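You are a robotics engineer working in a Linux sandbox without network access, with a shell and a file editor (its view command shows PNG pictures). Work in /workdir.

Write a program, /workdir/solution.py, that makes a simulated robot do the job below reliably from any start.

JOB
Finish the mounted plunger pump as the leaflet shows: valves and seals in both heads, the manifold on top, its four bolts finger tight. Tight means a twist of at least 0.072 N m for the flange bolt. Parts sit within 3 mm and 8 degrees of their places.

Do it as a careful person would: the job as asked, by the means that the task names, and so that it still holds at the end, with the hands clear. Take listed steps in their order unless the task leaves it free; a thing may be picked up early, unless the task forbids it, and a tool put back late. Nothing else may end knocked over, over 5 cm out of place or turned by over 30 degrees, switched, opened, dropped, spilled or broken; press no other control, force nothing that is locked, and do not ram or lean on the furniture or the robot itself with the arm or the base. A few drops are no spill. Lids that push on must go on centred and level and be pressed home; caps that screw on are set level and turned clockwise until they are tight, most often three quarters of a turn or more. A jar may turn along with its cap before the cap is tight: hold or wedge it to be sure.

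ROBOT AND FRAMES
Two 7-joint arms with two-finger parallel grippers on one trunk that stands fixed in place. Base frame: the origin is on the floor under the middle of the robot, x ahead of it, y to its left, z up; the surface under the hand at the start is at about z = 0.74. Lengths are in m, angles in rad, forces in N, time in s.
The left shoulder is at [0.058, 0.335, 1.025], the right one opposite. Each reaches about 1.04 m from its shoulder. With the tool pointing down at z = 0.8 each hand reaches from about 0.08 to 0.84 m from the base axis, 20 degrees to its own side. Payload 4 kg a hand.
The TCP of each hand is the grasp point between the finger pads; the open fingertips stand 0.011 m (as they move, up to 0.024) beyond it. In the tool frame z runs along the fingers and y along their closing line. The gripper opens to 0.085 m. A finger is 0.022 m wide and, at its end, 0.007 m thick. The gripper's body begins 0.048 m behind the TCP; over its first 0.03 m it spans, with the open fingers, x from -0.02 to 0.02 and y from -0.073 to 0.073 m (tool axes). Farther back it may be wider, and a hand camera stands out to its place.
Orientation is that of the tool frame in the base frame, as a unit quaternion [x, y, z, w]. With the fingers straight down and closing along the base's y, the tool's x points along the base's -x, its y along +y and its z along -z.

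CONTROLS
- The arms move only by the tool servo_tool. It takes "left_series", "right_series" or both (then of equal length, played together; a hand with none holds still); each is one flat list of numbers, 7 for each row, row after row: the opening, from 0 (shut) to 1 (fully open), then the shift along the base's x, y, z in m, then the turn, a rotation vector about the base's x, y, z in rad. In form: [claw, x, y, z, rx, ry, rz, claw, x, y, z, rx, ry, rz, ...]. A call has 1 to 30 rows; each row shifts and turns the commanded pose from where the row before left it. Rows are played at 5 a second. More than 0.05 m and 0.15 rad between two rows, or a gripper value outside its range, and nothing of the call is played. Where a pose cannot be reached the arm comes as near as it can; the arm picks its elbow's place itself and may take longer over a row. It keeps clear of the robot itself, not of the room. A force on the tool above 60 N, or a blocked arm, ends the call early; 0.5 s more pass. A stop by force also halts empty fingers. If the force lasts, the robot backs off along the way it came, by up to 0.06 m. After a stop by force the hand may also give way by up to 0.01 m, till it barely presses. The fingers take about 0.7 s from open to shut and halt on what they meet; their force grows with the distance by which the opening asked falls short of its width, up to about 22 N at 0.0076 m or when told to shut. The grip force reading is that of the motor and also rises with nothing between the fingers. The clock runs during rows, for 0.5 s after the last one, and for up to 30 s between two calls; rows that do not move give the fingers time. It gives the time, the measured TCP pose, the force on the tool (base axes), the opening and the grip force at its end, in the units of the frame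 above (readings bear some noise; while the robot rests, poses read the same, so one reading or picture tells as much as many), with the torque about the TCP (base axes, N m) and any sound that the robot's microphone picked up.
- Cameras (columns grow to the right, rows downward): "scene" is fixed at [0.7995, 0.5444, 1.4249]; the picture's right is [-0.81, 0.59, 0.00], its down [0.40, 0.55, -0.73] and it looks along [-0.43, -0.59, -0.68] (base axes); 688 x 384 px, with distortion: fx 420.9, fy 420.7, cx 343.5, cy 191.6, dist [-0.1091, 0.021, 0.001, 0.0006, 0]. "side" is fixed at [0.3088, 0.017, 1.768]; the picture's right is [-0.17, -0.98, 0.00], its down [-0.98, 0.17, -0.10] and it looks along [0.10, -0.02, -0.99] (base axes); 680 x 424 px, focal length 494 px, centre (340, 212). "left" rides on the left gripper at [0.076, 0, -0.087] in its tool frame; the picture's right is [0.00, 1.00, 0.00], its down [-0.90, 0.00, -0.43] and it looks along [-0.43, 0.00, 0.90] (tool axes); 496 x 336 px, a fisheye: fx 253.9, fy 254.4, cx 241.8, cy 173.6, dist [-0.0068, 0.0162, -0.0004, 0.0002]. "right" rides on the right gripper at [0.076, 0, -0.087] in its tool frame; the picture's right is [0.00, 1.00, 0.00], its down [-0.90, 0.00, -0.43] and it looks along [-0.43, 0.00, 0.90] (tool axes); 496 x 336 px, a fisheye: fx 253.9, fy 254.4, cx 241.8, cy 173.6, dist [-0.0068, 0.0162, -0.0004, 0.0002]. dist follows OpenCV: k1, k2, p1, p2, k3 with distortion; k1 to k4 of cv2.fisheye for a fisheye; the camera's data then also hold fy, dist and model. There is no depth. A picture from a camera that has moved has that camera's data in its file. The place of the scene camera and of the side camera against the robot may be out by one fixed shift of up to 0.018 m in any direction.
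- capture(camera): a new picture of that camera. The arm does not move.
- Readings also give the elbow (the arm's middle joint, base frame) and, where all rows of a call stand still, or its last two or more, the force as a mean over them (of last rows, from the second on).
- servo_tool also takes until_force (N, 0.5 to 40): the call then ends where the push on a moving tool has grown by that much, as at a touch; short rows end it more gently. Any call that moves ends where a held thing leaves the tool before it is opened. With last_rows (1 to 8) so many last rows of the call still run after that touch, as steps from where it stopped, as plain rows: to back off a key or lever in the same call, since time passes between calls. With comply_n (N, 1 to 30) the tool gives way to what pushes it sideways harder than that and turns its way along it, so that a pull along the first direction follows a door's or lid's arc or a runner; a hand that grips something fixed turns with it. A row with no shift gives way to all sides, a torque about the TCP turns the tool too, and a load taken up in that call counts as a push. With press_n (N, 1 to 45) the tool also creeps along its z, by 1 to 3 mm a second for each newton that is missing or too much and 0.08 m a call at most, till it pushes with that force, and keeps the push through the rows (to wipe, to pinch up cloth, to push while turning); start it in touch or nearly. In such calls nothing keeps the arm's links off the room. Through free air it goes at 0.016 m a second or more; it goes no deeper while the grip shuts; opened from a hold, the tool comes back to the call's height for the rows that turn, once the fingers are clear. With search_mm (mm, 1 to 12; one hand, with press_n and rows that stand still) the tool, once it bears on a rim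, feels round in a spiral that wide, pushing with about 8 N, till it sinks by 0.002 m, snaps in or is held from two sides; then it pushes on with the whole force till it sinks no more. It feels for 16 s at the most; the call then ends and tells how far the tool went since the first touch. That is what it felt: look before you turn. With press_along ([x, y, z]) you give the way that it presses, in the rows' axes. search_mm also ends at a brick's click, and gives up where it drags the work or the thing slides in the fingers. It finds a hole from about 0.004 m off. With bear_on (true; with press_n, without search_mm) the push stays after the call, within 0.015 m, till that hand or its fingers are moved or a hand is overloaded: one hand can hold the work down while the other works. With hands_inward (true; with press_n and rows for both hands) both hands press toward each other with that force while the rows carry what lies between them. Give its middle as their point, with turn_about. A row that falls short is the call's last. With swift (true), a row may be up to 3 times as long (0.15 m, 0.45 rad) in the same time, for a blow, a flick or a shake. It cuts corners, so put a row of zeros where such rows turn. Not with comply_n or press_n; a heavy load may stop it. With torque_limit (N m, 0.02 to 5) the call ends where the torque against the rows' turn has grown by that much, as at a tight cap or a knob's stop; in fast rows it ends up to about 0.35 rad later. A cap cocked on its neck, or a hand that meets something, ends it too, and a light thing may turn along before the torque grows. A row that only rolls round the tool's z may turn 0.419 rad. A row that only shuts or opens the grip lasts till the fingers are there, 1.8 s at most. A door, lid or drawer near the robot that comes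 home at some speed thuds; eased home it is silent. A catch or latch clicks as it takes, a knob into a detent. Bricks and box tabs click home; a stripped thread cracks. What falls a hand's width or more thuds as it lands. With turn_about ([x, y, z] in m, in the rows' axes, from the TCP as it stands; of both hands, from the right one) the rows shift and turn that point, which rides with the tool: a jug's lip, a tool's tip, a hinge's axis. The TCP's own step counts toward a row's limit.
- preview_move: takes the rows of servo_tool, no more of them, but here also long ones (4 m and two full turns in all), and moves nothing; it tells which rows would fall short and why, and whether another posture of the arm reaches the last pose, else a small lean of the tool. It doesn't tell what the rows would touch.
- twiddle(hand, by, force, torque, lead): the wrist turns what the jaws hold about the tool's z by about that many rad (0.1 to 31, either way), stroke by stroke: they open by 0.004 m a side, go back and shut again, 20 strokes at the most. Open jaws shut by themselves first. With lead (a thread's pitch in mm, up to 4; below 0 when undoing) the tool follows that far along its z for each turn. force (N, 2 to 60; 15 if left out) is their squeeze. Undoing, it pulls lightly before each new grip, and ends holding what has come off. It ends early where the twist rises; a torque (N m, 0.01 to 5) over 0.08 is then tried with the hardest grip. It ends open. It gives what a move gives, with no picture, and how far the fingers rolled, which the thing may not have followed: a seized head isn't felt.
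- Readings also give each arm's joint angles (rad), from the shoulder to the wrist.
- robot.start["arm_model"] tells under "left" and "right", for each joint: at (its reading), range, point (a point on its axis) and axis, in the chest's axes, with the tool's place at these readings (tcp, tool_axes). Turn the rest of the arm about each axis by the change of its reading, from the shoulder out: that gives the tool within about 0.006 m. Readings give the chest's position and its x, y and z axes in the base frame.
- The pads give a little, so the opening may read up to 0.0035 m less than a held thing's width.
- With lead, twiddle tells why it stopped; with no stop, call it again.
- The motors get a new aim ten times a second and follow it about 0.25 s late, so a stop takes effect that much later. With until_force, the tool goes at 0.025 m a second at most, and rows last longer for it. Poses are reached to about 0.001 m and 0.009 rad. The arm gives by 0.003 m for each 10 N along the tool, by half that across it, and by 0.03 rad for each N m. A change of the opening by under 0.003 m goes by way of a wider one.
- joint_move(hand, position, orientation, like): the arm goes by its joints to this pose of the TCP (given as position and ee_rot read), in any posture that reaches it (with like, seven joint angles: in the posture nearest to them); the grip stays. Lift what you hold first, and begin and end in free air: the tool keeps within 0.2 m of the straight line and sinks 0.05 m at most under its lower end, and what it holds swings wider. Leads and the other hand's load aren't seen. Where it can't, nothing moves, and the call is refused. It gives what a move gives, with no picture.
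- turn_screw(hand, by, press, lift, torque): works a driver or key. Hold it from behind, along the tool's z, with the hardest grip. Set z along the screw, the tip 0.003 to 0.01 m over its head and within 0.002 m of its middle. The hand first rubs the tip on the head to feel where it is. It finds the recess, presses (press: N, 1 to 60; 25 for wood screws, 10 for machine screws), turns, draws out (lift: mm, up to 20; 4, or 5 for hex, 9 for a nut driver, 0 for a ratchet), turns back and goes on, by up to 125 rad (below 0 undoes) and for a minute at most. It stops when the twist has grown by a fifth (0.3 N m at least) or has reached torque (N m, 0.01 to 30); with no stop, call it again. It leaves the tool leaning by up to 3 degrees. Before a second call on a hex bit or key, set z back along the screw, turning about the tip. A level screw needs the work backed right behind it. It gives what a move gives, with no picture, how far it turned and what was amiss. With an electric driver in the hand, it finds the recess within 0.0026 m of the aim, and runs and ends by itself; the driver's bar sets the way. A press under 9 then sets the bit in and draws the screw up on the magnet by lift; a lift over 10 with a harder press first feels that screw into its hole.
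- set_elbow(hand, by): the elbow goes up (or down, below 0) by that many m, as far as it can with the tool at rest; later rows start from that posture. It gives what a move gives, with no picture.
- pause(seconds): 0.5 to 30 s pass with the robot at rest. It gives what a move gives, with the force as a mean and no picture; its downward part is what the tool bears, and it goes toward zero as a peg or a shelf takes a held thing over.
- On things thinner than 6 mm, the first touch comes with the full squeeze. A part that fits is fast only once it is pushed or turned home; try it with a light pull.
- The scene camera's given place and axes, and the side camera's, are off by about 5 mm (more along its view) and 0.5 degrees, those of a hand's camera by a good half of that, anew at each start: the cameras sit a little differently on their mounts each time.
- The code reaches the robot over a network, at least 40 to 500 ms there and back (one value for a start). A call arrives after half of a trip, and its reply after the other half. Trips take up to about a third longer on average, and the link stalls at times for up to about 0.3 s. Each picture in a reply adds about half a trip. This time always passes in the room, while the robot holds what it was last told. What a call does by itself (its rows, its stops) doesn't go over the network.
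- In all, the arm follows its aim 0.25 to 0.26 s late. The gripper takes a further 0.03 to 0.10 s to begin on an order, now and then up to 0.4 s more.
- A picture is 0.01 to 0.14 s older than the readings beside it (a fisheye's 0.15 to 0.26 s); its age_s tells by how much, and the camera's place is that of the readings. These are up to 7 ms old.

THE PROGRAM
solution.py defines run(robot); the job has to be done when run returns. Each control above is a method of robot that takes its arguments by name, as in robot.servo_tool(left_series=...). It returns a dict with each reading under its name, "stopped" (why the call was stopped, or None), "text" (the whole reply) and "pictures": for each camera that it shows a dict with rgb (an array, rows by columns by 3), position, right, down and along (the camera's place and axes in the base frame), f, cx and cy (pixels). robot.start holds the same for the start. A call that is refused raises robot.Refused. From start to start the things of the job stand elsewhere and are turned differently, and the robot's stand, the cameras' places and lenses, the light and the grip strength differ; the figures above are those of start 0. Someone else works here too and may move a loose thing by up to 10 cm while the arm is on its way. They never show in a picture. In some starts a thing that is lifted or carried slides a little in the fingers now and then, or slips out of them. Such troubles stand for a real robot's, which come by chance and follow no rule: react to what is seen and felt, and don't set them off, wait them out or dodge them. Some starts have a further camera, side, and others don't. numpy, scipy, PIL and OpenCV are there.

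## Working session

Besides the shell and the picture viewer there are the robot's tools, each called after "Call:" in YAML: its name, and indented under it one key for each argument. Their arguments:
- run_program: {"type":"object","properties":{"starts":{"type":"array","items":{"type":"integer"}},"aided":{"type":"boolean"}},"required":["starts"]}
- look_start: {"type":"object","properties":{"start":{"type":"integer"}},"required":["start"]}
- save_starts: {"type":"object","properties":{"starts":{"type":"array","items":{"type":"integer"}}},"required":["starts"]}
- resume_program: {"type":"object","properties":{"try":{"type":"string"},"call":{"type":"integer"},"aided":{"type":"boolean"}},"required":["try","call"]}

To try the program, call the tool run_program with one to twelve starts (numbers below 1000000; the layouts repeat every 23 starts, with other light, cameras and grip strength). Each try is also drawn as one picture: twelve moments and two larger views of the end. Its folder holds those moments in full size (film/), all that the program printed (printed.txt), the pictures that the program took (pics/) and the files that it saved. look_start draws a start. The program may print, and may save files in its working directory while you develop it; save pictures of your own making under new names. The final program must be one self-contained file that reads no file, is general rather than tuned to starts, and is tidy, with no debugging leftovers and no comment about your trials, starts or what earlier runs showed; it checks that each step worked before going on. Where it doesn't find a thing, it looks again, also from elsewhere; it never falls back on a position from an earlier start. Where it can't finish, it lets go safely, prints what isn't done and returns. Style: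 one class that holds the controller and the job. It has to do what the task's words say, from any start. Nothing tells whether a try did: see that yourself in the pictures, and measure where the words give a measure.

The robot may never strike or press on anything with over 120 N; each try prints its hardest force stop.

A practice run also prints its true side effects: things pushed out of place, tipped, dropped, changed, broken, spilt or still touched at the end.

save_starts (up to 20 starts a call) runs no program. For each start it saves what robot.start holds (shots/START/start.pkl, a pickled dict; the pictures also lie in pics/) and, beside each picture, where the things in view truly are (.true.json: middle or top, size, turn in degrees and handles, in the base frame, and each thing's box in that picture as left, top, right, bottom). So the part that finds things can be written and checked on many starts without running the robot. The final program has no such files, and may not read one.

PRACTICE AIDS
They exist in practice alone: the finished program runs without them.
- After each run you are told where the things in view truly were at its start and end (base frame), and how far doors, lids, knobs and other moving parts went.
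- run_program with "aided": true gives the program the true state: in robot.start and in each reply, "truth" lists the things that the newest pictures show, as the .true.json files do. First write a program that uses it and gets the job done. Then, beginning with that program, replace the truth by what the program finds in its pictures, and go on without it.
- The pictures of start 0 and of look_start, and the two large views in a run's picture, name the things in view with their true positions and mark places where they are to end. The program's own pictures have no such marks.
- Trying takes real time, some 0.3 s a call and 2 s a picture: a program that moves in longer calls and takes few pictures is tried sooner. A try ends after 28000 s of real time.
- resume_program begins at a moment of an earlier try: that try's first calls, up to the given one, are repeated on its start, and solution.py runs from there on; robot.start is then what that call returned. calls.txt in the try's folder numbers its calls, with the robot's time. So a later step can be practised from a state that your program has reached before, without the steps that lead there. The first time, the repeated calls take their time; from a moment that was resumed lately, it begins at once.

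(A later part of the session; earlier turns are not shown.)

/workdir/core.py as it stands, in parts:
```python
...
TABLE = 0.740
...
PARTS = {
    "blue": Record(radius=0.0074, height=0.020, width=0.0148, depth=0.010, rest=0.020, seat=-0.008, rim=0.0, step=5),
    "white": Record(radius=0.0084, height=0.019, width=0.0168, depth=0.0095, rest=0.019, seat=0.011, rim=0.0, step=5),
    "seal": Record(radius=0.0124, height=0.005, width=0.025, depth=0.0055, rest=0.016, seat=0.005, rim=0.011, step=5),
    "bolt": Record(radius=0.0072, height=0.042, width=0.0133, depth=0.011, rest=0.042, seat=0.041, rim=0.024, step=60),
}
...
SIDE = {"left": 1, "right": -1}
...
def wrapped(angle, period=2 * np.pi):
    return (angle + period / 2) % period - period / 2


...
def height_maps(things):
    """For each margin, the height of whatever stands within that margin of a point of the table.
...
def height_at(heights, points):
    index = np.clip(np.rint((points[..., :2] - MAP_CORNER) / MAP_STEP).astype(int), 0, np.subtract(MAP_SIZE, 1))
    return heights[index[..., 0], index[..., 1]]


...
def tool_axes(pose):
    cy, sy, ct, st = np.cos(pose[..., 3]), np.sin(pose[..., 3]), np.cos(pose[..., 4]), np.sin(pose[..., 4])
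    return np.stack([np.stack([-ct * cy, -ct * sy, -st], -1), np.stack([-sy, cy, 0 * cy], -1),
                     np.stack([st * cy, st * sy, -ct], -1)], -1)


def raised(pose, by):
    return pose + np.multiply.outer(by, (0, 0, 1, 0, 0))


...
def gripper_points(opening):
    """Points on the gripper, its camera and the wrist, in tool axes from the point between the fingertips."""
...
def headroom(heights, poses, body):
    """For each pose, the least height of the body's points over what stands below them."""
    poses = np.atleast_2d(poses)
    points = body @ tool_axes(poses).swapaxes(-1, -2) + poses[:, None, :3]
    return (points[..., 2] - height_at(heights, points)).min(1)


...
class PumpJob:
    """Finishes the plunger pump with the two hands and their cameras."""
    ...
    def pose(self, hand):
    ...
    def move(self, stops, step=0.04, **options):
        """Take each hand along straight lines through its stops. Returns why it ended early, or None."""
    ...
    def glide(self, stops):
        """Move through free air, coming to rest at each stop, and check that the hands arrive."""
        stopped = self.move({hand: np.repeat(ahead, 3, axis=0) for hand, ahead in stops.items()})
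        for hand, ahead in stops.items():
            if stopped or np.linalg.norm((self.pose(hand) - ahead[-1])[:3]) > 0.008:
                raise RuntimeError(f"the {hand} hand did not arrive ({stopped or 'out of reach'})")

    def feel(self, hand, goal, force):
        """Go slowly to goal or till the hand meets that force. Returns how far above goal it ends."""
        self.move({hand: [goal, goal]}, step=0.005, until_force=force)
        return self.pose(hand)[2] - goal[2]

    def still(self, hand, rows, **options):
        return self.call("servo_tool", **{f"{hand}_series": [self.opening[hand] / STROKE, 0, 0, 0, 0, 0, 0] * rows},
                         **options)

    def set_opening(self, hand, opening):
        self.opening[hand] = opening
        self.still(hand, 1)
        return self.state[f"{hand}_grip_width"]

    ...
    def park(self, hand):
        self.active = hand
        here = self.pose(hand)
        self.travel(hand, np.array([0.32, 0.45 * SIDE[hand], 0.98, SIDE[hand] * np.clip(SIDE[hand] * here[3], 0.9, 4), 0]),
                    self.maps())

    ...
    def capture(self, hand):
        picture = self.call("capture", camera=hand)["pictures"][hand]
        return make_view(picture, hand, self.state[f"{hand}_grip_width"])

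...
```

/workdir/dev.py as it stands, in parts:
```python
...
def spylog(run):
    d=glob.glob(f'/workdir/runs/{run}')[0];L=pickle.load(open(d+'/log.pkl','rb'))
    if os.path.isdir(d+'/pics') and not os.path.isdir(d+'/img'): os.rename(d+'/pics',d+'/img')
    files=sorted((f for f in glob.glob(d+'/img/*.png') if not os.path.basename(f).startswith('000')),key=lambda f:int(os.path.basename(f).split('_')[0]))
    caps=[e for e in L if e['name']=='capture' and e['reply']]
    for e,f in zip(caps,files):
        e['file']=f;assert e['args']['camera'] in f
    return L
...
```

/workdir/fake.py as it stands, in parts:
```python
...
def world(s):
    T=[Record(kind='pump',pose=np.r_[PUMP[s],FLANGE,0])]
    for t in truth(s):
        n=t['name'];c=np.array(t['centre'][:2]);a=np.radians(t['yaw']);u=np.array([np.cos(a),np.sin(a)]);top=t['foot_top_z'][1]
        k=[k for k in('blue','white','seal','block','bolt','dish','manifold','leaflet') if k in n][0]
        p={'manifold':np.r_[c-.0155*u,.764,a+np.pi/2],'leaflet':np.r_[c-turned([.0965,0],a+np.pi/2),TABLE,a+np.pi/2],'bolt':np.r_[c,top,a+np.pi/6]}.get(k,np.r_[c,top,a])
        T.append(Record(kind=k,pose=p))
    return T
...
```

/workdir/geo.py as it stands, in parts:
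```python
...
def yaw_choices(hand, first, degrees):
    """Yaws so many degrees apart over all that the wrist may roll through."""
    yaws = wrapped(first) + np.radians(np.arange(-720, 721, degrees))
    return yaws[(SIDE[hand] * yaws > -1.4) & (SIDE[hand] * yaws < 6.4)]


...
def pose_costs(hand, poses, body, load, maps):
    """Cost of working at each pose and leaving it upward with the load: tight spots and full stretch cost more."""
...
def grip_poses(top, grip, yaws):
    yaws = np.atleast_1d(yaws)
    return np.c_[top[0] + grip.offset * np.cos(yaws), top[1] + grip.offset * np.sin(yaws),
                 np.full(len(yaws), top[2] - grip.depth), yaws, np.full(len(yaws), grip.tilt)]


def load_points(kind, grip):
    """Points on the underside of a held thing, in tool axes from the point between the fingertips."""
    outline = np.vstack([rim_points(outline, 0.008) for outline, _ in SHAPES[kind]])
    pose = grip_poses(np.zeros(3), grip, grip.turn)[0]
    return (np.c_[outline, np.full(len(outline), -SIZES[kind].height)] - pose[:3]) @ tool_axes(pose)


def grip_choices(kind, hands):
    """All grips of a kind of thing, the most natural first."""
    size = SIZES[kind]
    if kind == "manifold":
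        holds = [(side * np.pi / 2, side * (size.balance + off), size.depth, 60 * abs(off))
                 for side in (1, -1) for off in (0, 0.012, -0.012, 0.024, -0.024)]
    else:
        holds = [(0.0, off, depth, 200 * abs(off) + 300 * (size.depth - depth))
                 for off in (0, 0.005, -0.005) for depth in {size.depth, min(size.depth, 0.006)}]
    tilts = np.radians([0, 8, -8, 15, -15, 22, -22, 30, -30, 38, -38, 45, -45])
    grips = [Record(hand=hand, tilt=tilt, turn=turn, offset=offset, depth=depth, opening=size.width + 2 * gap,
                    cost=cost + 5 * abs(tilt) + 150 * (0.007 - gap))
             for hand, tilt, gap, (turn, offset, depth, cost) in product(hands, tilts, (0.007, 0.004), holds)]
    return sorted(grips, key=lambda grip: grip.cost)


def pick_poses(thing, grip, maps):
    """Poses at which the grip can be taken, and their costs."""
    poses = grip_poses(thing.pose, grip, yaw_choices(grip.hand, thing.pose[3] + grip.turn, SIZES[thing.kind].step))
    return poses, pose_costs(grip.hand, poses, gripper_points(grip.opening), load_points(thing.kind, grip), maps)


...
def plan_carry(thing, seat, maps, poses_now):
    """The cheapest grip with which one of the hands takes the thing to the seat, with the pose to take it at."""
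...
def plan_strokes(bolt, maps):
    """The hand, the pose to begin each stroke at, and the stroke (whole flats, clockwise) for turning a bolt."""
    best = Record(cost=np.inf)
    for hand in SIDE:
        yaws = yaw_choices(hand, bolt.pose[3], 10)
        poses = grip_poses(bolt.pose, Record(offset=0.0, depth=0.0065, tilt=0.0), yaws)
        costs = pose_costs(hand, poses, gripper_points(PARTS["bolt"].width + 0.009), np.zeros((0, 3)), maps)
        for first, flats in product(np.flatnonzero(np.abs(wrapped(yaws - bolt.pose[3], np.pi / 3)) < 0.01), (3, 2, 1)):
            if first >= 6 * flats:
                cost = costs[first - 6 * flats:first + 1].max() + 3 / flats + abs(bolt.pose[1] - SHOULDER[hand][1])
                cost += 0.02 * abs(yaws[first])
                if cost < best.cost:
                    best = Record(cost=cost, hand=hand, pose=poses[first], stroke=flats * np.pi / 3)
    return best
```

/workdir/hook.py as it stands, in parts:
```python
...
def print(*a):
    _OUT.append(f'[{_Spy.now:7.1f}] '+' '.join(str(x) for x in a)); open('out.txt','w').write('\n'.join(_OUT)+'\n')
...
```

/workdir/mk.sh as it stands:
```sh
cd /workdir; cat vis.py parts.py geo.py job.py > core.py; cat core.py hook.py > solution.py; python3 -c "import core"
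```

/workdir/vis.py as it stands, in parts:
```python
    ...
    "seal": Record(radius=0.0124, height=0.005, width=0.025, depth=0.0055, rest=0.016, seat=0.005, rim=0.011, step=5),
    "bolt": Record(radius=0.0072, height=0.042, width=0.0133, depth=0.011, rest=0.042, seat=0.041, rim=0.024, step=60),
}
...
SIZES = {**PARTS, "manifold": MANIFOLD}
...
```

Call:
run_program:
  starts: [115,120,138,161]
  aided: true

```text
start 115: the program ran to its end; ended at 312 s after 231 calls; force stops 0; side effects: none; picture: runs/011_start115/film.png
truly, at the start (base frame, m): blue suction valve middle [0.551, 0.252, 0.75], turned 137.0 degrees; white delivery valve middle [0.609, 0.136, 0.75], turned -57.0 degrees; black port seal middle [0.47, 0.291, 0.753], turned -95.0 degrees; blue suction valve middle [0.306, 0.046, 0.75], turned -126.0 degrees; white delivery valve middle [0.354, 0.091, 0.75], turned 103.0 degrees; black port seal middle [0.474, 0.337, 0.753], turned -95.0 degrees; delivery manifold middle [0.335, -0.169, 0.764], turned -95.0 degrees; flange bolt middle [0.527, -0.221, 0.761], turned 31.0 degrees; flange bolt middle [0.634, -0.093, 0.761], turned 6.0 degrees; flange bolt middle [0.655, -0.04, 0.761], turned 166.0 degrees; flange bolt middle [0.49, -0.155, 0.761], turned -121.0 degrees; drilled bolt block middle [0.455, -0.25, 0.754], turned -90.0 degrees; red valve dish middle [0.432, 0.317, 0.746], turned -95.0 degrees; pump leaflet middle [0.81, -0.043, 0.873], turned -91.0 degrees
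truly, at the end (base frame, m): blue suction valve middle [0.551, 0.252, 0.75], turned 137.0 degrees; white delivery valve middle [0.609, 0.136, 0.75], turned -57.0 degrees; black port seal middle [0.47, 0.291, 0.753], turned -95.0 degrees; blue suction valve middle [0.306, 0.046, 0.75], turned -126.0 degrees; white delivery valve middle [0.354, 0.091, 0.75], turned 103.0 degrees; black port seal middle [0.474, 0.337, 0.753], turned -95.0 degrees; delivery manifold middle [0.346, -0.165, 0.764], turned -97.0 degrees; flange bolt middle [0.527, -0.221, 0.761], turned 31.0 degrees; flange bolt middle [0.634, -0.093, 0.761], turned 6.0 degrees; flange bolt middle [0.655, -0.04, 0.761], turned 166.0 degrees; flange bolt middle [0.49, -0.155, 0.761], turned -121.0 degrees; drilled bolt block middle [0.455, -0.25, 0.754], turned -90.0 degrees; red valve dish middle [0.432, 0.317, 0.746], turned -95.0 degrees
[  308.7] 0.021 0.008 [ 3 22 22] t0 w14.7 [ 3 23 22] t1 w14.7 [ 3 22 21] t0 w14.7 [ 3 22 21] t0 w14.7 [ 3 23 22] t0 w14.7

start 120: the program ran to its end; ended at 368 s after 239 calls; force stops 0; side effects: none; picture: runs/011_start120/film.png
truly, at the start (base frame, m): blue suction valve middle [0.408, 0.131, 0.75], turned -76.0 degrees; white delivery valve middle [0.548, 0.23, 0.75], turned -83.0 degrees; black port seal middle [0.485, 0.267, 0.753], turned -90.0 degrees; blue suction valve middle [0.415, 0.165, 0.75], turned 96.0 degrees; white delivery valve middle [0.514, 0.172, 0.75], turned 115.0 degrees; black port seal middle [0.485, 0.313, 0.753], turned -90.0 degrees; delivery manifold middle [0.299, 0.066, 0.764], turned -88.0 degrees; flange bolt middle [0.337, -0.194, 0.761], turned -11.0 degrees; flange bolt middle [0.445,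 -0.154, 0.761], turned 57.0 degrees; flange bolt middle [0.574, -0.198, 0.761], turned -133.0 degrees; flange bolt middle [0.308, -0.423, 0.761], turned -63.0 degrees; drilled bolt block middle [0.455, -0.3, 0.754], turned -90.0 degrees; red valve dish middle [0.445, 0.29, 0.746], turned -90.0 degrees; pump leaflet middle [0.75, 0.118, 0.873], turned -110.0 degrees
truly, at the end (base frame, m): blue suction valve middle [0.408, 0.131, 0.75], turned -76.0 degrees; white delivery valve middle [0.548, 0.23, 0.75], turned -83.0 degrees; black port seal middle [0.485, 0.267, 0.753], turned -90.0 degrees; blue suction valve middle [0.415, 0.165, 0.75], turned 96.0 degrees; white delivery valve middle [0.514, 0.172, 0.75], turned 115.0 degrees; black port seal middle [0.485, 0.313, 0.753], turned -90.0 degrees; delivery manifold middle [0.296, 0.053, 0.764], turned -95.0 degrees; flange bolt middle [0.337, -0.194, 0.761], turned -11.0 degrees; flange bolt middle [0.445, -0.154, 0.761], turned 57.0 degrees; flange bolt middle [0.574, -0.198, 0.761], turned -133.0 degrees; flange bolt middle [0.308, -0.423, 0.761], turned -63.0 degrees; red valve dish middle [0.445, 0.29, 0.746], turned -90.0 degrees; drilled bolt block middle [0.455, -0.3, 0.754], turned -90.0 degrees
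[  364.5] 0.021 0.008 [ 2 21 22] t1 w14.8 [ 2 22 21] t0 w14.8 [ 2 21 22] t0 w14.8 [ 2 22 21] t0 w14.8 [ 2 21 22] t0 w14.8

start 138: the program ran to its end; ended at 364 s after 243 calls; force stops 0; side effects: none; picture: runs/011_start138/film.png
truly, at the start (base frame, m): blue suction valve middle [0.552, 0.252, 0.75], turned 137.0 degrees; white delivery valve middle [0.609, 0.136, 0.75], turned -58.0 degrees; black port seal middle [0.47, 0.291, 0.753], turned -95.0 degrees; blue suction valve middle [0.306, 0.046, 0.75], turned -126.0 degrees; white delivery valve middle [0.354, 0.091, 0.75], turned 103.0 degrees; black port seal middle [0.474, 0.336, 0.753], turned -95.0 degrees; delivery manifold middle [0.335, -0.17, 0.764], turned -95.0 degrees; flange bolt middle [0.527, -0.222, 0.761], turned 31.0 degrees; flange bolt middle [0.634, -0.094, 0.761], turned 6.0 degrees; flange bolt middle [0.655, -0.04, 0.761], turned 166.0 degrees; flange bolt middle [0.49, -0.155, 0.761], turned -121.0 degrees; drilled bolt block middle [0.455, -0.25, 0.754], turned -90.0 degrees; red valve dish middle [0.433, 0.317, 0.746], turned -95.0 degrees; pump leaflet middle [0.81, -0.043, 0.873], turned -91.0 degrees
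truly, at the end (base frame, m): blue suction valve middle [0.552, 0.252, 0.75], turned 137.0 degrees; white delivery valve middle [0.609, 0.136, 0.75], turned -58.0 degrees; black port seal middle [0.47, 0.291, 0.753], turned -95.0 degrees; blue suction valve middle [0.306, 0.046, 0.75], turned -126.0 degrees; white delivery valve middle [0.354, 0.091, 0.75], turned 103.0 degrees; black port seal middle [0.474, 0.336, 0.753], turned -95.0 degrees; delivery manifold middle [0.342, -0.165, 0.764], turned -95.0 degrees; flange bolt middle [0.527, -0.222, 0.761], turned 31.0 degrees; flange bolt middle [0.634, -0.094, 0.761], turned 6.0 degrees; flange bolt middle [0.655, -0.04, 0.761], turned 166.0 degrees; flange bolt middle [0.49, -0.155, 0.761], turned -121.0 degrees; drilled bolt block middle [0.455, -0.25, 0.754], turned -90.0 degrees; red valve dish middle [0.433, 0.317, 0.746], turned -95.0 degrees
[  360.0] 0.021 0.008 [ 2 23 21] t0 w14.7 [ 2 23 21] t0 w14.7 [ 2 23 21] t0 w14.7 [ 1 23 21] t0 w14.7 [ 2 22 21] t0 w14.7

start 161: the program ran to its end; ended at 329 s after 227 calls; force stops 0; side effects: none; picture: runs/011_start161/film.png
truly, at the start (base frame, m): blue suction valve middle [0.552, 0.252, 0.75], turned 137.0 degrees; white delivery valve middle [0.609, 0.136, 0.75], turned -58.0 degrees; black port seal middle [0.47, 0.291, 0.753], turned -95.0 degrees; blue suction valve middle [0.306, 0.046, 0.75], turned -126.0 degrees; white delivery valve middle [0.354, 0.091, 0.75], turned 103.0 degrees; black port seal middle [0.474, 0.336, 0.753], turned -95.0 degrees; delivery manifold middle [0.335, -0.17, 0.764], turned -95.0 degrees; flange bolt middle [0.527, -0.222, 0.761], turned 31.0 degrees; flange bolt middle [0.634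, -0.094, 0.761], turned 6.0 degrees; flange bolt middle [0.655, -0.04, 0.761], turned 166.0 degrees; flange bolt middle [0.49, -0.155, 0.761], turned -121.0 degrees; drilled bolt block middle [0.455, -0.25, 0.754], turned -90.0 degrees; red valve dish middle [0.433, 0.317, 0.746], turned -95.0 degrees; pump leaflet middle [0.81, -0.043, 0.873], turned -91.0 degrees
truly, at the end (base frame, m): blue suction valve middle [0.552, 0.252, 0.75], turned 137.0 degrees; white delivery valve middle [0.609, 0.136, 0.75], turned -58.0 degrees; black port seal middle [0.47, 0.291, 0.753], turned -95.0 degrees; blue suction valve middle [0.306, 0.046, 0.75], turned -126.0 degrees; white delivery valve middle [0.354, 0.091, 0.75], turned 103.0 degrees; black port seal middle [0.474, 0.336, 0.753], turned -95.0 degrees; delivery manifold middle [0.351, -0.17, 0.764], turned -100.0 degrees; flange bolt middle [0.527, -0.222, 0.761], turned 31.0 degrees; flange bolt middle [0.634, -0.094, 0.761], turned 6.0 degrees; flange bolt middle [0.655, -0.04, 0.761], turned 166.0 degrees; flange bolt middle [0.49, -0.155, 0.761], turned -121.0 degrees; drilled bolt block middle [0.455, -0.25, 0.754], turned -90.0 degrees; red valve dish middle [0.433, 0.317, 0.746], turned -95.0 degrees
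[  325.3] 0.021 0.008 [ 4 21 21] t0 w14.5 [ 4 20 20] t0 w14.5 [ 3 20 21] t0 w14.5 [ 4 20 21] t0 w14.5 [ 4 20 22] t0 w14.5
```

```bash
cd /workdir; for s in 115 161; do echo == $s; sed 's/^\[ *[0-9.]*\] //; s/ w14\.[4-9]//g' runs/011_start$s/out.txt | cut -c1-150; done; for s in 120 138; do echo == $s; grep -c LOST runs/011_start$s/out.txt; grep -E "LOST|t[2-9]|t1[0-9]" runs/011_start$s/out.txt | cut -c1-170; done
```

```text
== 115
0.014 0.032 [ 2 21 12] t0 [ 2 21 12] t0 [ 1 21 12] t1 [ 2 21 11] t0 [ 2 22 11] t0
0.014 0.008 [ 2 22 14] t0 [ 1 22 15] t0 [ 2 22 15] t0 [ 2 22 15] t0 [ 2 22 15] t0
0.021 0.032 [ 2 24 22] t0 [ 3 24 21] t0 [ 2 24 22] t0 [ 2 24 22] t0 [ 2 24 22] t0
0.021 0.008 [ 2 23 22] t0 [  0  23 -85] t9 w15.2 [ 13  23 -97] t0 w0.3 LOST in row 3 ( at 0.861
0.014 0.032 [ 3 20 14] t0 [ 2 21 14] t0 [ 2 20 14] t0 [ 3 20 14] t0 [ 2 20 14] t1
0.014 0.008 [ 3 22 14] t1 [ 3 23 14] t0 [ 3 23 14] t0 [ 3 23 14] t0 [ 3 22 14] t0
0.021 0.032 [ 4 23 20] t0 w15.0 [ 3 23 21] t0 w15.0 [ 3 23 21] t0 w15.0 [ 4 23 21] t1 w15.0 [ 4 23 20] t0 w15.0
0.021 0.008 [ 3 24 22] t1 [ 3 23 23] t0 [ 4 23 22] t1 [ 4 24 22] t0 [ 4 23 22] t0
0.014 0.032 [ 3 23 14] t0 [ 3 23 14] t0 [ 3 24 15] t0 [ 3 23 14] t0 [ 3 24 15] t0
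0.014 0.008 [ 3 23 15] t0 w15.0 [ 3 24 15] t0 w15.0 [ 4 23 14] t1 w15.0 [ 3 24 15] t0 w15.0 [ 3 23 15] t0 w15.0
0.021 0.032 [ 3 21 21] t0 w15.0 [ 3 21 21] t0 w15.0 [ 3 21 20] t1 w15.0 [ 3 20 20] t0 w15.0 [ 3 21 18] t3 w15.0
0.021 0.008 [  7  24 -33] t0 w0.1 [  7  24 -33] t0 w0.1 LOST in row 1 ( at 0.797
0.014 0.032 [ 3 24 13] t0 [ 3 23 14] t1 [ 3 23 14] t1 [ 3 23 14] t1 [ 2 24 14] t1
0.014 0.008 [ 3 22 14] t0 [ 3 23 14] t0 [ 2 22 14] t0 [ 2 23 13] t0 [ 3 22 13] t0
0.021 0.032 [ 3 23 21] t0 [ 3 23 21] t0 [ 3 23 21] t0 [ 2 22 21] t0 [ 3 23 21] t0
0.021 0.008 [  4  22 -25] t0 w0.0 LOST in row 8 ( at 0.789
0.014 0.032 [ 3 22 13] t0 w15.0 [ 3 22 10] t0 w15.0 [ 3 22 10] t0 w15.0 [ 3 22 11] t0 w15.0 [ 3 22 11] t0 w15.0
0.014 0.008 [ 3 20 14] t0 [ 3 21 15] t0 [ 3 21 14] t0 [ 2 21 15] t0 [ 3 21 14] t1
0.021 0.032 [ 3 22 22] t1 [ 2 22 22] t1 [ 3 23 22] t1 [ 3 22 22] t1 [ 3 23 22] t0
0.021 0.008 [ 3 22 22] t0 [ 3 23 22] t1 [ 3 22 21] t0 [ 3 22 21] t0 [ 3 23 22] t0
== 161
0.014 0.032 [ 2 23 13] t0 [ 2 23 14] t1 [ 2 23 14] t0 [ 2 22 13] t0 [ 2 22 13] t0
0.014 0.008 [ 2 22 13] t0 [ 2 22 13] t0 [ 2 22 13] t0 [ 1 22 13] t0 [ 2 22 13] t0
0.021 0.032 [ 2 23 22] t0 [ 2 22 22] t0 [ 2 23 22] t0 [ 1 22 23] t0 [ 2 23 19] t1
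0.021 0.008 [ 2 22 20] t0 [ 2 22 20] t1 [ 2 22 20] t0 [ 2 22 19] t0 [ 2 22 20] t0
0.014 0.032 [ 2 22 13] t1 [ 2 23 13] t1 [ 2 23 12] t0 [ 2 23 13] t0 [ 2 22 12] t1
0.014 0.008 [ 2 23 15] t0 [ 2 22 15] t0 [ 3 23 15] t1 [ 2 23 15] t0 [ 2 22 15] t0
0.021 0.032 [ 3 22 20] t0 w15.3 [ 2 22 20] t0 w15.3 [ 2 23 20] t0 w15.3 [ 2 23 20] t0 w15.3 [ 2 23 20] t0 w15.3
0.021 0.008 [ 2 20 19] t0 [ 2 21 19] t0 [ 2 20 20] t0 [ 2 20 19] t0 [ 2 20 19] t0
0.014 0.032 [ 3 22 15] t1 [ 2 22 15] t0 [ 2 22 16] t1 [ 2 22 15] t1 [ 2 22 15] t1
0.014 0.008 [  3  23 -41] t0 w0.1 [  4  22 -42] t0 w0.1 LOST in row 1 ( at 0.806
0.021 0.032 [ 14  21 -36] t0 w1.8 [ 12  21 -44] t0 w0.0 LOST in row 2 ( at 0.808
0.021 0.008 [ 2 22 21] t0 [ 1 22 21] t0 [ 1 22 21] t0 [ 1 22 21] t0 [ 2 22 18] t0
0.014 0.032 [  2  22 -43] t0 w12.7 [  2  22 -68] t0 w0.3 LOST in row 2 ( at 0.832
0.014 0.008 [ 2 24 14] t0 [ 2 24 14] t1 [ 2 24 15] t0 [ 2 24 14] t0 [ 1 24 14] t0
0.021 0.032 [ -4  21 -36] t0 w8.4 [ -3  21 -57] t0 w0.0 LOST in row 2 ( at 0.821
0.021 0.008 [ 4 21 21] t0 [ 4 20 22] t1 [ 3 21 22] t0 [ 4 21 21] t0 [ 4 21 22] t0
0.014 0.032 [ 4 24 13] t0 [ 4 24 12] t0 [ 4 23 13] t0 [ 4 23 13] t1 [ 5 23 13] t0
0.014 0.008 [ 4 23 15] t0 [ 4 23 16] t0 [ 4 23 15] t0 [ 4 23 16] t0 [ 5 23 16] t0
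0.021 0.032 [ 4 23 19] t2 [ 5 21 19] t3 [ 4 22 19] t2 [ 4 22 19] t3 [ 4 22 19] t2
0.021 0.008 [ 4 21 21] t0 [ 4 20 20] t0 [ 3 20 21] t0 [ 4 20 21] t0 [ 4 20 22] t0
== 120
1
[  342.7] 0.021 0.032 [-14  21 -35] t0 w0.9 [-14  22 -36] t0 w0.0 LOST in row 2 ( at 0.800
== 138
0
```

```bash
cd /workdir; cat > ex2.py <<'EOF'
def near(robot,name,p):
    return min([t for t in robot.truth if name in t['name']],key=lambda t:np.linalg.norm(np.array(t['centre'][:2])-p[:2]))
def run(robot):
    J=PumpJob(robot)
    for kind,c,h,n in(('blue',(.551,.252),'left',9),('white',(.354,.091),'left',9),('seal',(.47,.291),'left',9),('bolt',(.527,-.221),'right',8),('bolt',(.655,-.04),'right',8)):
        if h!=J.active: J.park(J.active);J.active=h
        P=PARTS[kind];t=near(Record(truth=robot.truth0),kind,np.array(c));first=True
        for k in range(n):
            yaw=SIDE[h]*1.6
            if kind=='bolt': yaw+=wrapped(np.radians(t['yaw']+30)-yaw,np.pi/3)
            p=np.r_[t['centre'][:2],TABLE+P.rest-P.depth,yaw,0]
            J.opening[h]=P.width+.014
            if first: J.glide({h:[np.r_[J.pose(h)[:2],.92,J.pose(h)[3:]],np.r_[p[:2],.92,p[3:]]]});J.capture(h);first=False
            J.glide({h:[raised(p,.03)]});J.move({h:[p,p]},step=.012);p[:2]=J.pose(h)[:2];J.set_opening(h,0.)
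            t=near(robot,kind,p);ref=np.array(t['centre'])-J.pose(h)[:3];o=[];shot=False
            if k==0: J.capture(h)
            for goal in(raised(p,.056),raised(p,.12),raised(p,.12)+[-.03,.03,0,SIDE[h]*.3,0],raised(p,.12),raised(p,.004)):
                st=J.move({h:[goal]},step=.035);q=J.pose(h);t=near(robot,kind,q);d=(np.array(t['centre'])-q[:3]-ref)*1000
                odd=np.abs(d).max()>2 or t['tilt']>3
                o.append((f"{d.round().astype(int)} t{t['tilt']} w{J.state[h+'_grip_width']*1000:.1f}" if odd else '.')+(f' LOST {st[8:18]} at {q[2]:.3f}' if st else ''))
                if st: break
                if odd and not shot: J.still(h,2);J.capture(h);shot=True
            if not st: J.feel(h,p,2)
            J.set_opening(h,P.width+.014);J.still(h,2);t=near(robot,kind,p)
            print(kind,*o,'->',t['centre'],t['tilt'])
            J.move({h:[raised(J.pose(h),.05)]})
            if t['tilt']>5 or abs(t['foot_top_z'][1]-TABLE-P.rest)>.002: J.still(h,2);J.capture(h);break
EOF
cat core.py ex2.py hook.py > solution.py
```

```text
(no output)
```

Call:
run_program:
  starts: [115,161,184,207]
  aided: true

```text
start 115: the program ran to its end; ended at 141 s after 115 calls; force stops 1, the hardest at 60 N; side effects: none; picture: runs/012_start115/film.png
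truly, at the start (base frame, m): blue suction valve middle [0.551, 0.252, 0.75], turned 137.0 degrees; white delivery valve middle [0.609, 0.136, 0.75], turned -57.0 degrees; black port seal middle [0.47, 0.291, 0.753], turned -95.0 degrees; blue suction valve middle [0.306, 0.046, 0.75], turned -126.0 degrees; white delivery valve middle [0.354, 0.091, 0.75], turned 103.0 degrees; black port seal middle [0.474, 0.337, 0.753], turned -95.0 degrees; delivery manifold middle [0.335, -0.169, 0.764], turned -95.0 degrees; flange bolt middle [0.527, -0.221, 0.761], turned 31.0 degrees; flange bolt middle [0.634, -0.093, 0.761], turned 6.0 degrees; flange bolt middle [0.655, -0.04, 0.761], turned 166.0 degrees; flange bolt middle [0.49, -0.155, 0.761], turned -121.0 degrees; drilled bolt block middle [0.455, -0.25, 0.754], turned -90.0 degrees; red valve dish middle [0.432, 0.317, 0.746], turned -95.0 degrees; pump leaflet middle [0.81, -0.043, 0.873], turned -91.0 degrees
truly, at the end (base frame, m): blue suction valve middle [0.553, 0.255, 0.75], turned 148.0 degrees; white delivery valve middle [0.609, 0.136, 0.75], turned -57.0 degrees; black port seal middle [0.47, 0.291, 0.753], turned -95.0 degrees; blue suction valve middle [0.306, 0.046, 0.75], turned -126.0 degrees; white delivery valve middle [0.354, 0.091, 0.75], turned 103.0 degrees; black port seal middle [0.474, 0.337, 0.753], turned -95.0 degrees; delivery manifold middle [0.335, -0.169, 0.764], turned -95.0 degrees; flange bolt middle [0.527, -0.221, 0.761], turned 31.0 degrees; flange bolt middle [0.634, -0.093, 0.761], turned 6.0 degrees; flange bolt middle [0.655, -0.04, 0.761], turned 166.0 degrees; flange bolt middle [0.49, -0.155, 0.761], turned -121.0 degrees; red valve dish middle [0.432, 0.317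, 0.746], turned -95.0 degrees; drilled bolt block middle [0.455, -0.25, 0.754], turned -90.0 degrees
 glide
    raise RuntimeError(f"the {hand} hand did not arrive ({stopped or 'out of reach'})")
RuntimeError: the left hand did not arrive (stopped in row 6 (left hand): the force on the tool passed its limit at 60 N (the readings are from after the stop); the commanded pose is now the measured one)

start 161: the program ran to its end; ended at 427 s after 344 calls; force stops 3, the hardest at 77 N; side effects: none; picture: runs/012_start161/film.png
truly, at the start (base frame, m): blue suction valve middle [0.552, 0.252, 0.75], turned 137.0 degrees; white delivery valve middle [0.609, 0.136, 0.75], turned -58.0 degrees; black port seal middle [0.47, 0.291, 0.753], turned -95.0 degrees; blue suction valve middle [0.306, 0.046, 0.75], turned -126.0 degrees; white delivery valve middle [0.354, 0.091, 0.75], turned 103.0 degrees; black port seal middle [0.474, 0.336, 0.753], turned -95.0 degrees; delivery manifold middle [0.335, -0.17, 0.764], turned -95.0 degrees; flange bolt middle [0.527, -0.222, 0.761], turned 31.0 degrees; flange bolt middle [0.634, -0.094, 0.761], turned 6.0 degrees; flange bolt middle [0.655, -0.04, 0.761], turned 166.0 degrees; flange bolt middle [0.49, -0.155, 0.761], turned -121.0 degrees; drilled bolt block middle [0.455, -0.25, 0.754], turned -90.0 degrees; red valve dish middle [0.433, 0.317, 0.746], turned -95.0 degrees; pump leaflet middle [0.81, -0.043, 0.873], turned -91.0 degrees
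truly, at the end (base frame, m): blue suction valve middle [0.557, 0.25, 0.75], turned 147.0 degrees; white delivery valve middle [0.609, 0.136, 0.75], turned -58.0 degrees; black port seal middle [0.471, 0.293, 0.753], turned -103.0 degrees; blue suction valve middle [0.306, 0.046, 0.75], turned -126.0 degrees; white delivery valve middle [0.353, 0.092, 0.75], turned 103.0 degrees; black port seal middle [0.475, 0.338, 0.753], turned -95.0 degrees; delivery manifold middle [0.335, -0.17, 0.764], turned -95.0 degrees; flange bolt middle [0.541, -0.196, 0.745], turned 24.0 degrees; flange bolt middle [0.634, -0.094, 0.761], turned 6.0 degrees; flange bolt middle [0.651, -0.061, 0.745], turned 125.0 degrees; flange bolt middle [0.49, -0.155, 0.761], turned -121.0 degrees; pump leaflet middle [0.81, -0.043, 0.873], turned -91.0 degrees; drilled bolt block middle [0.455, -0.25, 0.754], turned -90.0 degrees; red valve dish middle [0.433, 0.318, 0.746], turned -95.0 degrees
[  424.5] bolt [ -1  -1 -56] t85 w0.0 [   0    1 -122] t85 w0.0 [  32  -31 -121] t85 w0.0 [   1    0 -119] t85 w0.0 [-1  0 -6] t85 w0.0 -> [0.651, -0.061, 0.745] 85

start 184: the program ran to its end; ended at 156 s after 115 calls; force stops 0; side effects: none; picture: runs/012_start184/film.png
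truly, at the start (base frame, m): blue suction valve middle [0.551, 0.252, 0.75], turned 137.0 degrees; white delivery valve middle [0.609, 0.136, 0.75], turned -57.0 degrees; black port seal middle [0.47, 0.291, 0.753], turned -95.0 degrees; blue suction valve middle [0.306, 0.046, 0.75], turned -126.0 degrees; white delivery valve middle [0.354, 0.091, 0.75], turned 103.0 degrees; black port seal middle [0.474, 0.337, 0.753], turned -95.0 degrees; delivery manifold middle [0.335, -0.169, 0.764], turned -95.0 degrees; flange bolt middle [0.527, -0.221, 0.761], turned 31.0 degrees; flange bolt middle [0.634, -0.093, 0.761], turned 6.0 degrees; flange bolt middle [0.655, -0.04, 0.761], turned 166.0 degrees; flange bolt middle [0.49, -0.155, 0.761], turned -121.0 degrees; drilled bolt block middle [0.455, -0.25, 0.754], turned -90.0 degrees; pump leaflet middle [0.81, -0.043, 0.873], turned -91.0 degrees; red valve dish middle [0.432, 0.317, 0.746], turned -95.0 degrees
truly, at the end (base frame, m): blue suction valve middle [0.549, 0.255, 0.75], turned 142.0 degrees; white delivery valve middle [0.609, 0.136, 0.75], turned -57.0 degrees; black port seal middle [0.47, 0.291, 0.753], turned -95.0 degrees; blue suction valve middle [0.306, 0.046, 0.75], turned -126.0 degrees; white delivery valve middle [0.354, 0.091, 0.75], turned 103.0 degrees; black port seal middle [0.474, 0.337, 0.753], turned -95.0 degrees; delivery manifold middle [0.335, -0.169, 0.764], turned -95.0 degrees; flange bolt middle [0.527, -0.221, 0.761], turned 31.0 degrees; flange bolt middle [0.634, -0.093, 0.761], turned 6.0 degrees; flange bolt middle [0.655, -0.04, 0.761], turned 166.0 degrees; flange bolt middle [0.49, -0.155, 0.761], turned -121.0 degrees; red valve dish middle [0.432, 0.317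, 0.746], turned -95.0 degrees; drilled bolt block middle [0.455, -0.25, 0.754], turned -90.0 degrees
d(p,.03)]});J.move({h:[p,p]},step=.012);p[:2]=J.pose(h)[:2];J.set_opening(h,0.)
    ~~~~~~~^^^^^^^^^^^^^^^^^^^^^
  File "solution.py", line 799, in glide
    raise RuntimeError(f"the {hand} hand did not arrive ({stopped or 'out of reach'})")
RuntimeError: the left hand did not arrive (out of reach)

start 207: the program ran to its end; ended at 171 s after 115 calls; force stops 1, the hardest at 60 N; side effects: none; picture: runs/012_start207/film.png
truly, at the start (base frame, m): blue suction valve middle [0.552, 0.252, 0.75], turned 137.0 degrees; white delivery valve middle [0.609, 0.136, 0.75], turned -58.0 degrees; black port seal middle [0.47, 0.291, 0.753], turned -95.0 degrees; blue suction valve middle [0.306, 0.046, 0.75], turned -126.0 degrees; white delivery valve middle [0.354, 0.091, 0.75], turned 103.0 degrees; black port seal middle [0.474, 0.336, 0.753], turned -95.0 degrees; delivery manifold middle [0.335, -0.17, 0.764], turned -95.0 degrees; flange bolt middle [0.527, -0.222, 0.761], turned 31.0 degrees; flange bolt middle [0.634, -0.094, 0.761], turned 6.0 degrees; flange bolt middle [0.655, -0.04, 0.761], turned 166.0 degrees; flange bolt middle [0.49, -0.155, 0.761], turned -121.0 degrees; drilled bolt block middle [0.455, -0.25, 0.754], turned -90.0 degrees; red valve dish middle [0.433, 0.317, 0.746], turned -95.0 degrees; pump leaflet middle [0.81, -0.043, 0.873], turned -91.0 degrees
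truly, at the end (base frame, m): blue suction valve middle [0.55, 0.256, 0.75], turned 139.0 degrees; white delivery valve middle [0.609, 0.136, 0.75], turned -58.0 degrees; black port seal middle [0.47, 0.291, 0.753], turned -95.0 degrees; blue suction valve middle [0.306, 0.046, 0.75], turned -126.0 degrees; white delivery valve middle [0.354, 0.091, 0.75], turned 103.0 degrees; black port seal middle [0.474, 0.336, 0.753], turned -95.0 degrees; delivery manifold middle [0.335, -0.17, 0.764], turned -95.0 degrees; flange bolt middle [0.527, -0.222, 0.761], turned 31.0 degrees; flange bolt middle [0.634, -0.094, 0.761], turned 6.0 degrees; flange bolt middle [0.655, -0.04, 0.761], turned 166.0 degrees; flange bolt middle [0.49, -0.155, 0.761], turned -121.0 degrees; red valve dish middle [0.433, 0.317, 0.746], turned -95.0 degrees; drilled bolt block middle [0.455, -0.25, 0.754], turned -90.0 degrees
 glide
    raise RuntimeError(f"the {hand} hand did not arrive ({stopped or 'out of reach'})")
RuntimeError: the left hand did not arrive (stopped in row 6 (left hand): the force on the tool passed its limit at 60 N (the readings are from after the stop); the commanded pose is now the measured one)
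```

```bash
cd /workdir; for s in 115 161 184 207; do echo == $s; sed 's/^\[ *[0-9.]*\] //' runs/012_start$s/out.txt | grep -E "^(blue|white|seal|bolt)" | grep -v "\. \. \. \. \. ->" | cut -c1-190; grep -c "\. \. \. \. \. ->" runs/012_start$s/out.txt; done; python3 - <<'EOF'
import dev,lv,core,fake,numpy as np
from core import *
T=fake.world(0);M=height_maps([t for t in T if t.kind not in PARTS])
for s in(115,161,184,207):
    for e in dev.spylog(f'012_start{s}'):
        r=e['reply']
        if r and r.get('stopped') and 'limit' in r['stopped'] or (s==184 and e['n']==115):
            p,o=lv.tip(r,'left');q=np.r_[p,np.radians(o)];B=gripper_points(r['left_grip_width']);P=B@tool_axes(q).T+p
            print(s,e['n'],(p*1000).round(),o,r['left_wrist_force'],[ (m,round(float(headroom(M[m],q,B)[0])*1000,1),(B[(P[:,2]-height_at(M[m],P)).argmin()]*1000).round()) for m in(0,2,4)])
EOF
```

```text
== 115
9
== 161
blue . . . . [ 0  0 -2] t0 w14.9 -> [0.552, 0.251, 0.75] 0
white [ -1  -1 -22] t0 w0.0 [  0   1 -85] t0 w0.0 [ 28 -30 -84] t0 w0.0 [  0   1 -84] t0 w0.0 [-1  1  9] t0 w0.0 LOST in row 4 ( at 0.776 -> [0.354, 0.091, 0.75] 0
white [ -2   0 -42] t0 w0.0 [   0   -1 -105] t0 w0.0 [  30  -31 -105] t0 w0.0 [  -1    0 -105] t0 w0.0 [-1  3  5] t0 w0.0 -> [0.358, 0.092, 0.751] 20
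seal [0 1 0] t5 w24.4 [0 0 0] t5 w24.4 [0 0 0] t5 w24.4 [-1  0  0] t4 w24.4 [-1  1  0] t5 w24.4 -> [0.472, 0.292, 0.753] 0
bolt [ -1  -1 -56] t85 w0.0 [   0    1 -122] t85 w0.0 [  32  -31 -121] t85 w0.0 [   1    0 -119] t85 w0.0 [-1  0 -6] t85 w0.0 -> [0.651, -0.061, 0.745] 85
21
== 184
9
== 207
9
115 115 [353.  90. 788.] [91.6 -0.1] [0.8, -0.5, 0.5] [(0, -5.2, array([  5., -46., -44.])), (2, -5.2, array([ -5., -46., -44.])), (4, -5.2, array([ -5., -46., -44.]))]
161 118 [358.  89. 785.] [92.1 -1.5] [-0.4, 1.0, 0.6] [(0, -7.8, array([  5., -46., -44.])), (2, -8.6, array([ 14., -38., -43.])), (4, -12.1, array([ -6., -37., -40.]))]
161 127 [358.  89. 776.] [91.2  0.2] [-1.8, 0.4, 1.3] [(0, -3.9, array([ 14., -43., -58.])), (2, -3.9, array([ 14., -43., -58.])), (4, -10.7, array([ 14., -37., -51.]))]
161 132 [350.  88. 766.] [90.8 -1. ] [-2.0, 0.6, 3.2] [(0, -19.3, array([ -5., -50., -52.])), (2, -19.3, array([ -5., -50., -52.])), (4, -27.5, array([ -5., -46., -44.]))]
184 115 [357.  91. 788.] [91.8 -0.8] [-3.7, 4.6, 23.2] [(0, -5.4, array([  5., -46., -44.])), (2, -5.4, array([  5., -46., -44.])), (4, -9.5, array([  0., -37., -40.]))]
207 115 [354.  91. 789.] [91.8  0.1] [-0.1, 0.4, 0.1] [(0, -4.2, array([ 14., -46., -44.])), (2, -4.2, array([ 14., -46., -44.])), (4, -4.2, array([ 14., -46., -44.]))]
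```

```bash
cd /workdir; grep -E "bolt|seal" runs/012_start161/out.txt | cut -c1-110 | tail -14;  python3 lv.py 012_start161 396 418 bolt | cut -c1-200
```

```text
[  213.4] seal . . . . . -> [0.47, 0.291, 0.753] 0
[  228.1] seal . . . . . -> [0.47, 0.292, 0.753] 0
[  242.9] seal . . . . . -> [0.471, 0.292, 0.753] 0
[  258.1] seal . . . . . -> [0.471, 0.292, 0.753] 0
[  273.2] seal . . . . . -> [0.471, 0.293, 0.753] 0
[  289.5] seal [0 1 0] t5 w24.4 [0 0 0] t5 w24.4 [0 0 0] t5 w24.4 [-1  0  0] t4 w24.4 [-1  1  0] t5 w24.4 -> [
[  304.4] seal . . . . . -> [0.471, 0.293, 0.753] 0
[  319.6] seal . . . . . -> [0.471, 0.293, 0.753] 0
[  342.0] bolt . . . . . -> [0.527, -0.222, 0.761] 0
[  357.4] bolt . . . . . -> [0.527, -0.223, 0.76] 25
[  377.9] bolt . . . . . -> [0.655, -0.04, 0.761] 0
[  392.4] bolt . . . . . -> [0.655, -0.04, 0.761] 0
[  407.9] bolt . . . . . -> [0.661, -0.037, 0.761] 3
[  424.5] bolt [ -1  -1 -56] t85 w0.0 [   0    1 -122] t85 w0.0 [  32  -31 -121] t85 w0.0 [   1    0 -119] t85
318 397.1 move<<module><_run_code r n4 [654.5 -40.  770.9] [-72.  -0.] w27.2 g0 F[0.  0.1 0.3] T[ 3. -2.  1.]  || flang [655 -40 761] y-162 t0
319 398.2 still<set_opening<<module> r n1 [654.6 -40.  771.1] [-72.  -0.] w14.7 g31 F[-0.3 -0.2  0. ] T[-5.  1. -1.]  || flang [655 -40 762] y-162 t0
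320 399.3 move<<module><_run_code r n2 [654.4 -41.1 826.8] [-72.2  -0. ] w14.7 g31 F[-0.6 -0.5 -1.6] T[-2.  1. -3.]  || flang [655 -41 817] y-162 t0
321 400.4 move<<module><_run_code r n2 [653.3 -40.3 892.1] [-71.6  -0. ] w14.7 g31 F[ 0.6 -0.5 -1.2] T[-1.  4. -2.]  || flang [653 -40 882] y-161 t0
322 401.7 move<<module><_run_code r n3 [625.9  -9.7 890.3] [-89.4   0.1] w14.7 g30 F[-0.3 -0.7 -0.9] T[-2. -2.  0.]  || flang [626 -10 881] y-179 t0
323 402.9 move<<module><_run_code r n3 [654.9 -38.9 889.8] [-72.   -0.1] w14.7 g31 F[-0.1  1.   0. ] T[ 1. -1.  2.]  || flang [655 -39 880] y-162 t0
324 404.4 move<<module><_run_code r n4 [655.5 -41.5 775.9] [-71.8   0. ] w14.7 g31 F[-0.1  0.1  0.5] T[ 1. -3.  2.]  || flang [655 -41 766] y-162 t1
325 405.7 move<feel<<module> r n3 [654.7 -39.9 770.9] [-72.3   0. ] w14.7 g31 F[-0.3  0.4 -0.7] T[-3. -3.  3.]  || flang [655 -40 761] y-162 t1
326 406.8 still<set_opening<<module> r n1 [654.6 -39.9 770.9] [-72.3   0. ] w27.4 g0 F[ 0.1 -0.3  0. ] T[-3. -1.  0.]  || flang [661 -37 761] y-162 t4
327 407.9 still<<module><_run_code r n2 [654.6 -39.9 770.9] [-72.3   0. ] w27.4 g0 F[0.1 0.1 0. ] T[-4.  2.  0.]  || flang [661 -37 761] y-162 t3
328 408.9 move<<module><_run_code r n2 [652.4 -39.7 822.3] [-72.3  -0.1] w27.4 g0 F[-0.1  0.3 -0.4] T[3. 0. 0.]  || flang [651 -61 745] y125 t85
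329 410.2 move<glide<<module> r n3 [662.7 -37.1 800.4] [-71.8   0.1] w27.4 g0 F[ 0.4  0.5 -0.3] T[-2.  2. -1.]  || flang [651 -61 745] y125 t85
330 411.7 move<<module><_run_code r n4 [660.7 -37.6 770.4] [-71.8   0. ] w27.4 g0 F[-0.5  0.  -0.2] T[ 0. -1.  0.]  || flang [651 -61 745] y125 t85
331 413.0 still<set_opening<<module> r n1 [660.7 -37.5 770.6] [-72.2   0. ] w0.0 g25 F[ 0.5 -0.2  0.3] T[4. 3. 3.]  || flang [651 -61 745] y125 t85
332 414.2 move<<module><_run_code r n2 [661.6 -36.8 826.3] [-72.2   0. ] w0.0 g25 F[ 0.5 -0.4  1.2] T[ 0.  0. -2.]  || flang [651 -61 745] y125 t85
333 415.3 still<<module><_run_code r n2 [661.6 -36.8 826. ] [-72.2   0. ] w0.0 g25 F[ 0.1 -0.6  0. ] T[4. 2. 3.]  || flang [651 -61 745] y125 t85
334 415.3 capture<<module><_run_code r || flang [651 -61 745] y125 t85
335 416.7 move<<module><_run_code r n2 [660.6 -38.7 892.6] [-71.7  -0. ] w0.0 g25 F[ 0.4 -0.4 -0.9] T[4. 2. 1.]  || flang [634 -94 761] y6 t0
336 418.0 move<<module><_run_code r n3 [629.1  -6.8 891.3] [-89.    0.1] w0.0 g25 F[-0.6  0.   0.4] T[0. 0. 0.]  || flang [634 -94 761] y6 t0
```

```bash
cd /workdir; python3 - <<'EOF'
s=open('geo.py').read()
s=s.replace('''        holds = [(0.0, off, depth, 200 * abs(off) + 300 * (size.depth - depth))''','''        holds = [(np.pi / 2, off, depth, 200 * abs(off) + 300 * (size.depth - depth))''')
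s=s.replace('''    poses = grip_poses(thing.pose, grip, yaw_choices(grip.hand, thing.pose[3] + grip.turn, SIZES[thing.kind].step))
    return poses, pose_costs(grip.hand, poses, gripper_points(grip.opening), load_points(thing.kind, grip), maps)
''','''    square = thing.pose[3] + grip.turn
    poses = grip_poses(thing.pose, grip, yaw_choices(grip.hand, square, SIZES[thing.kind].step))
    costs = pose_costs(grip.hand, poses, gripper_points(grip.opening), load_points(thing.kind, grip), maps)
    if thing.kind == "bolt":
        costs += 4 * np.abs(wrapped(poses[:, 3] - square, np.pi / 3))
    return poses, costs
''')
s=s.replace('''        yaws = yaw_choices(hand, bolt.pose[3], 10)
''','''        square = bolt.pose[3] + np.pi / 2
        yaws = yaw_choices(hand, square, 10)
''').replace("wrapped(yaws - bolt.pose[3], np.pi / 3)","wrapped(yaws - square, np.pi / 3)")
open('geo.py','w').write(s)
s=open('vis.py').read()
s=s.replace('rim=0.024, step=60','rim=0.024, step=5')
open('vis.py','w').write(s)
EOF
sh mk.sh; cat > t8.py <<'EOF'
import sys
from fake import *
for s in map(int,sys.argv[1:]):
    T=world(s);pump=T[0];now={h:np.array([.4,.3*SIDE[h],1,SIDE[h]*2,0]) for h in SIDE}
    seat=lambda k,x,y:Record(kind=k,pose=pump.pose+[x,y,SIZES[k].seat,0])
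    base=[t for t in T if t.kind not in('blue','white','seal','manifold')];man=[t for t in T if t.kind=='manifold'][0];o=[]
    for b in [t for t in T if t.kind=='bolt']:
        r=[]
        for m in(seat('manifold',0,0),man):
            M=height_maps([t for t in base if t is not b]+[m]);p=plan_carry(b,seat('bolt',.027 if b.pose[0]>pump.pose[0] else -.027,.121*np.sign(b.pose[1]-pump.pose[1])),M,now);r.append(p.cost)
            if r[0]<3: break
        if r[0]>=3: o.append(f'{((b.pose-pump.pose)[:2]*1000).round()} {r[0]:.1f}/{r[1]:.1f}')
    print(s,*o,flush=True)
EOF
(python3 t8.py 0 1 2 3 4 5 6 7 8 9 10 11 > /tmp/f1 2>&1 &  python3 t8.py 12 13 14 15 16 17 18 19 20 21 22 >/tmp/f2 2>&1; wait; cat /tmp/f1 /tmp/f2)
```

```text
0
1 [-104. -101.] 5.8/5.8
2 [   2. -184.] inf/1.1
3 [ -58. -135.] 5.0/3.8
4 [-137.  -25.] 4.4/4.4
5
6 [-137.  -33.] 4.5/4.5
7
8 [ -29. -154.] 9.7/2.7 [ 52. -87.] 4.1/3.9
9
10
11
12 [ -24. -176.] 6.3/0.4
13 [ -99. -111.] 3.3/3.3
14
15 [ -24. -186.] 4.1/0.4
16 [ -48. -149.] 4.0/2.3
17 [ 54. -87.] inf/11.3
18 [  -6. -175.] inf/0.4
19 [   3. -172.] inf/1.7 [  49. -154.] 3.2/1.5
20
21 [ -34. -160.] 4.6/2.3
22
```

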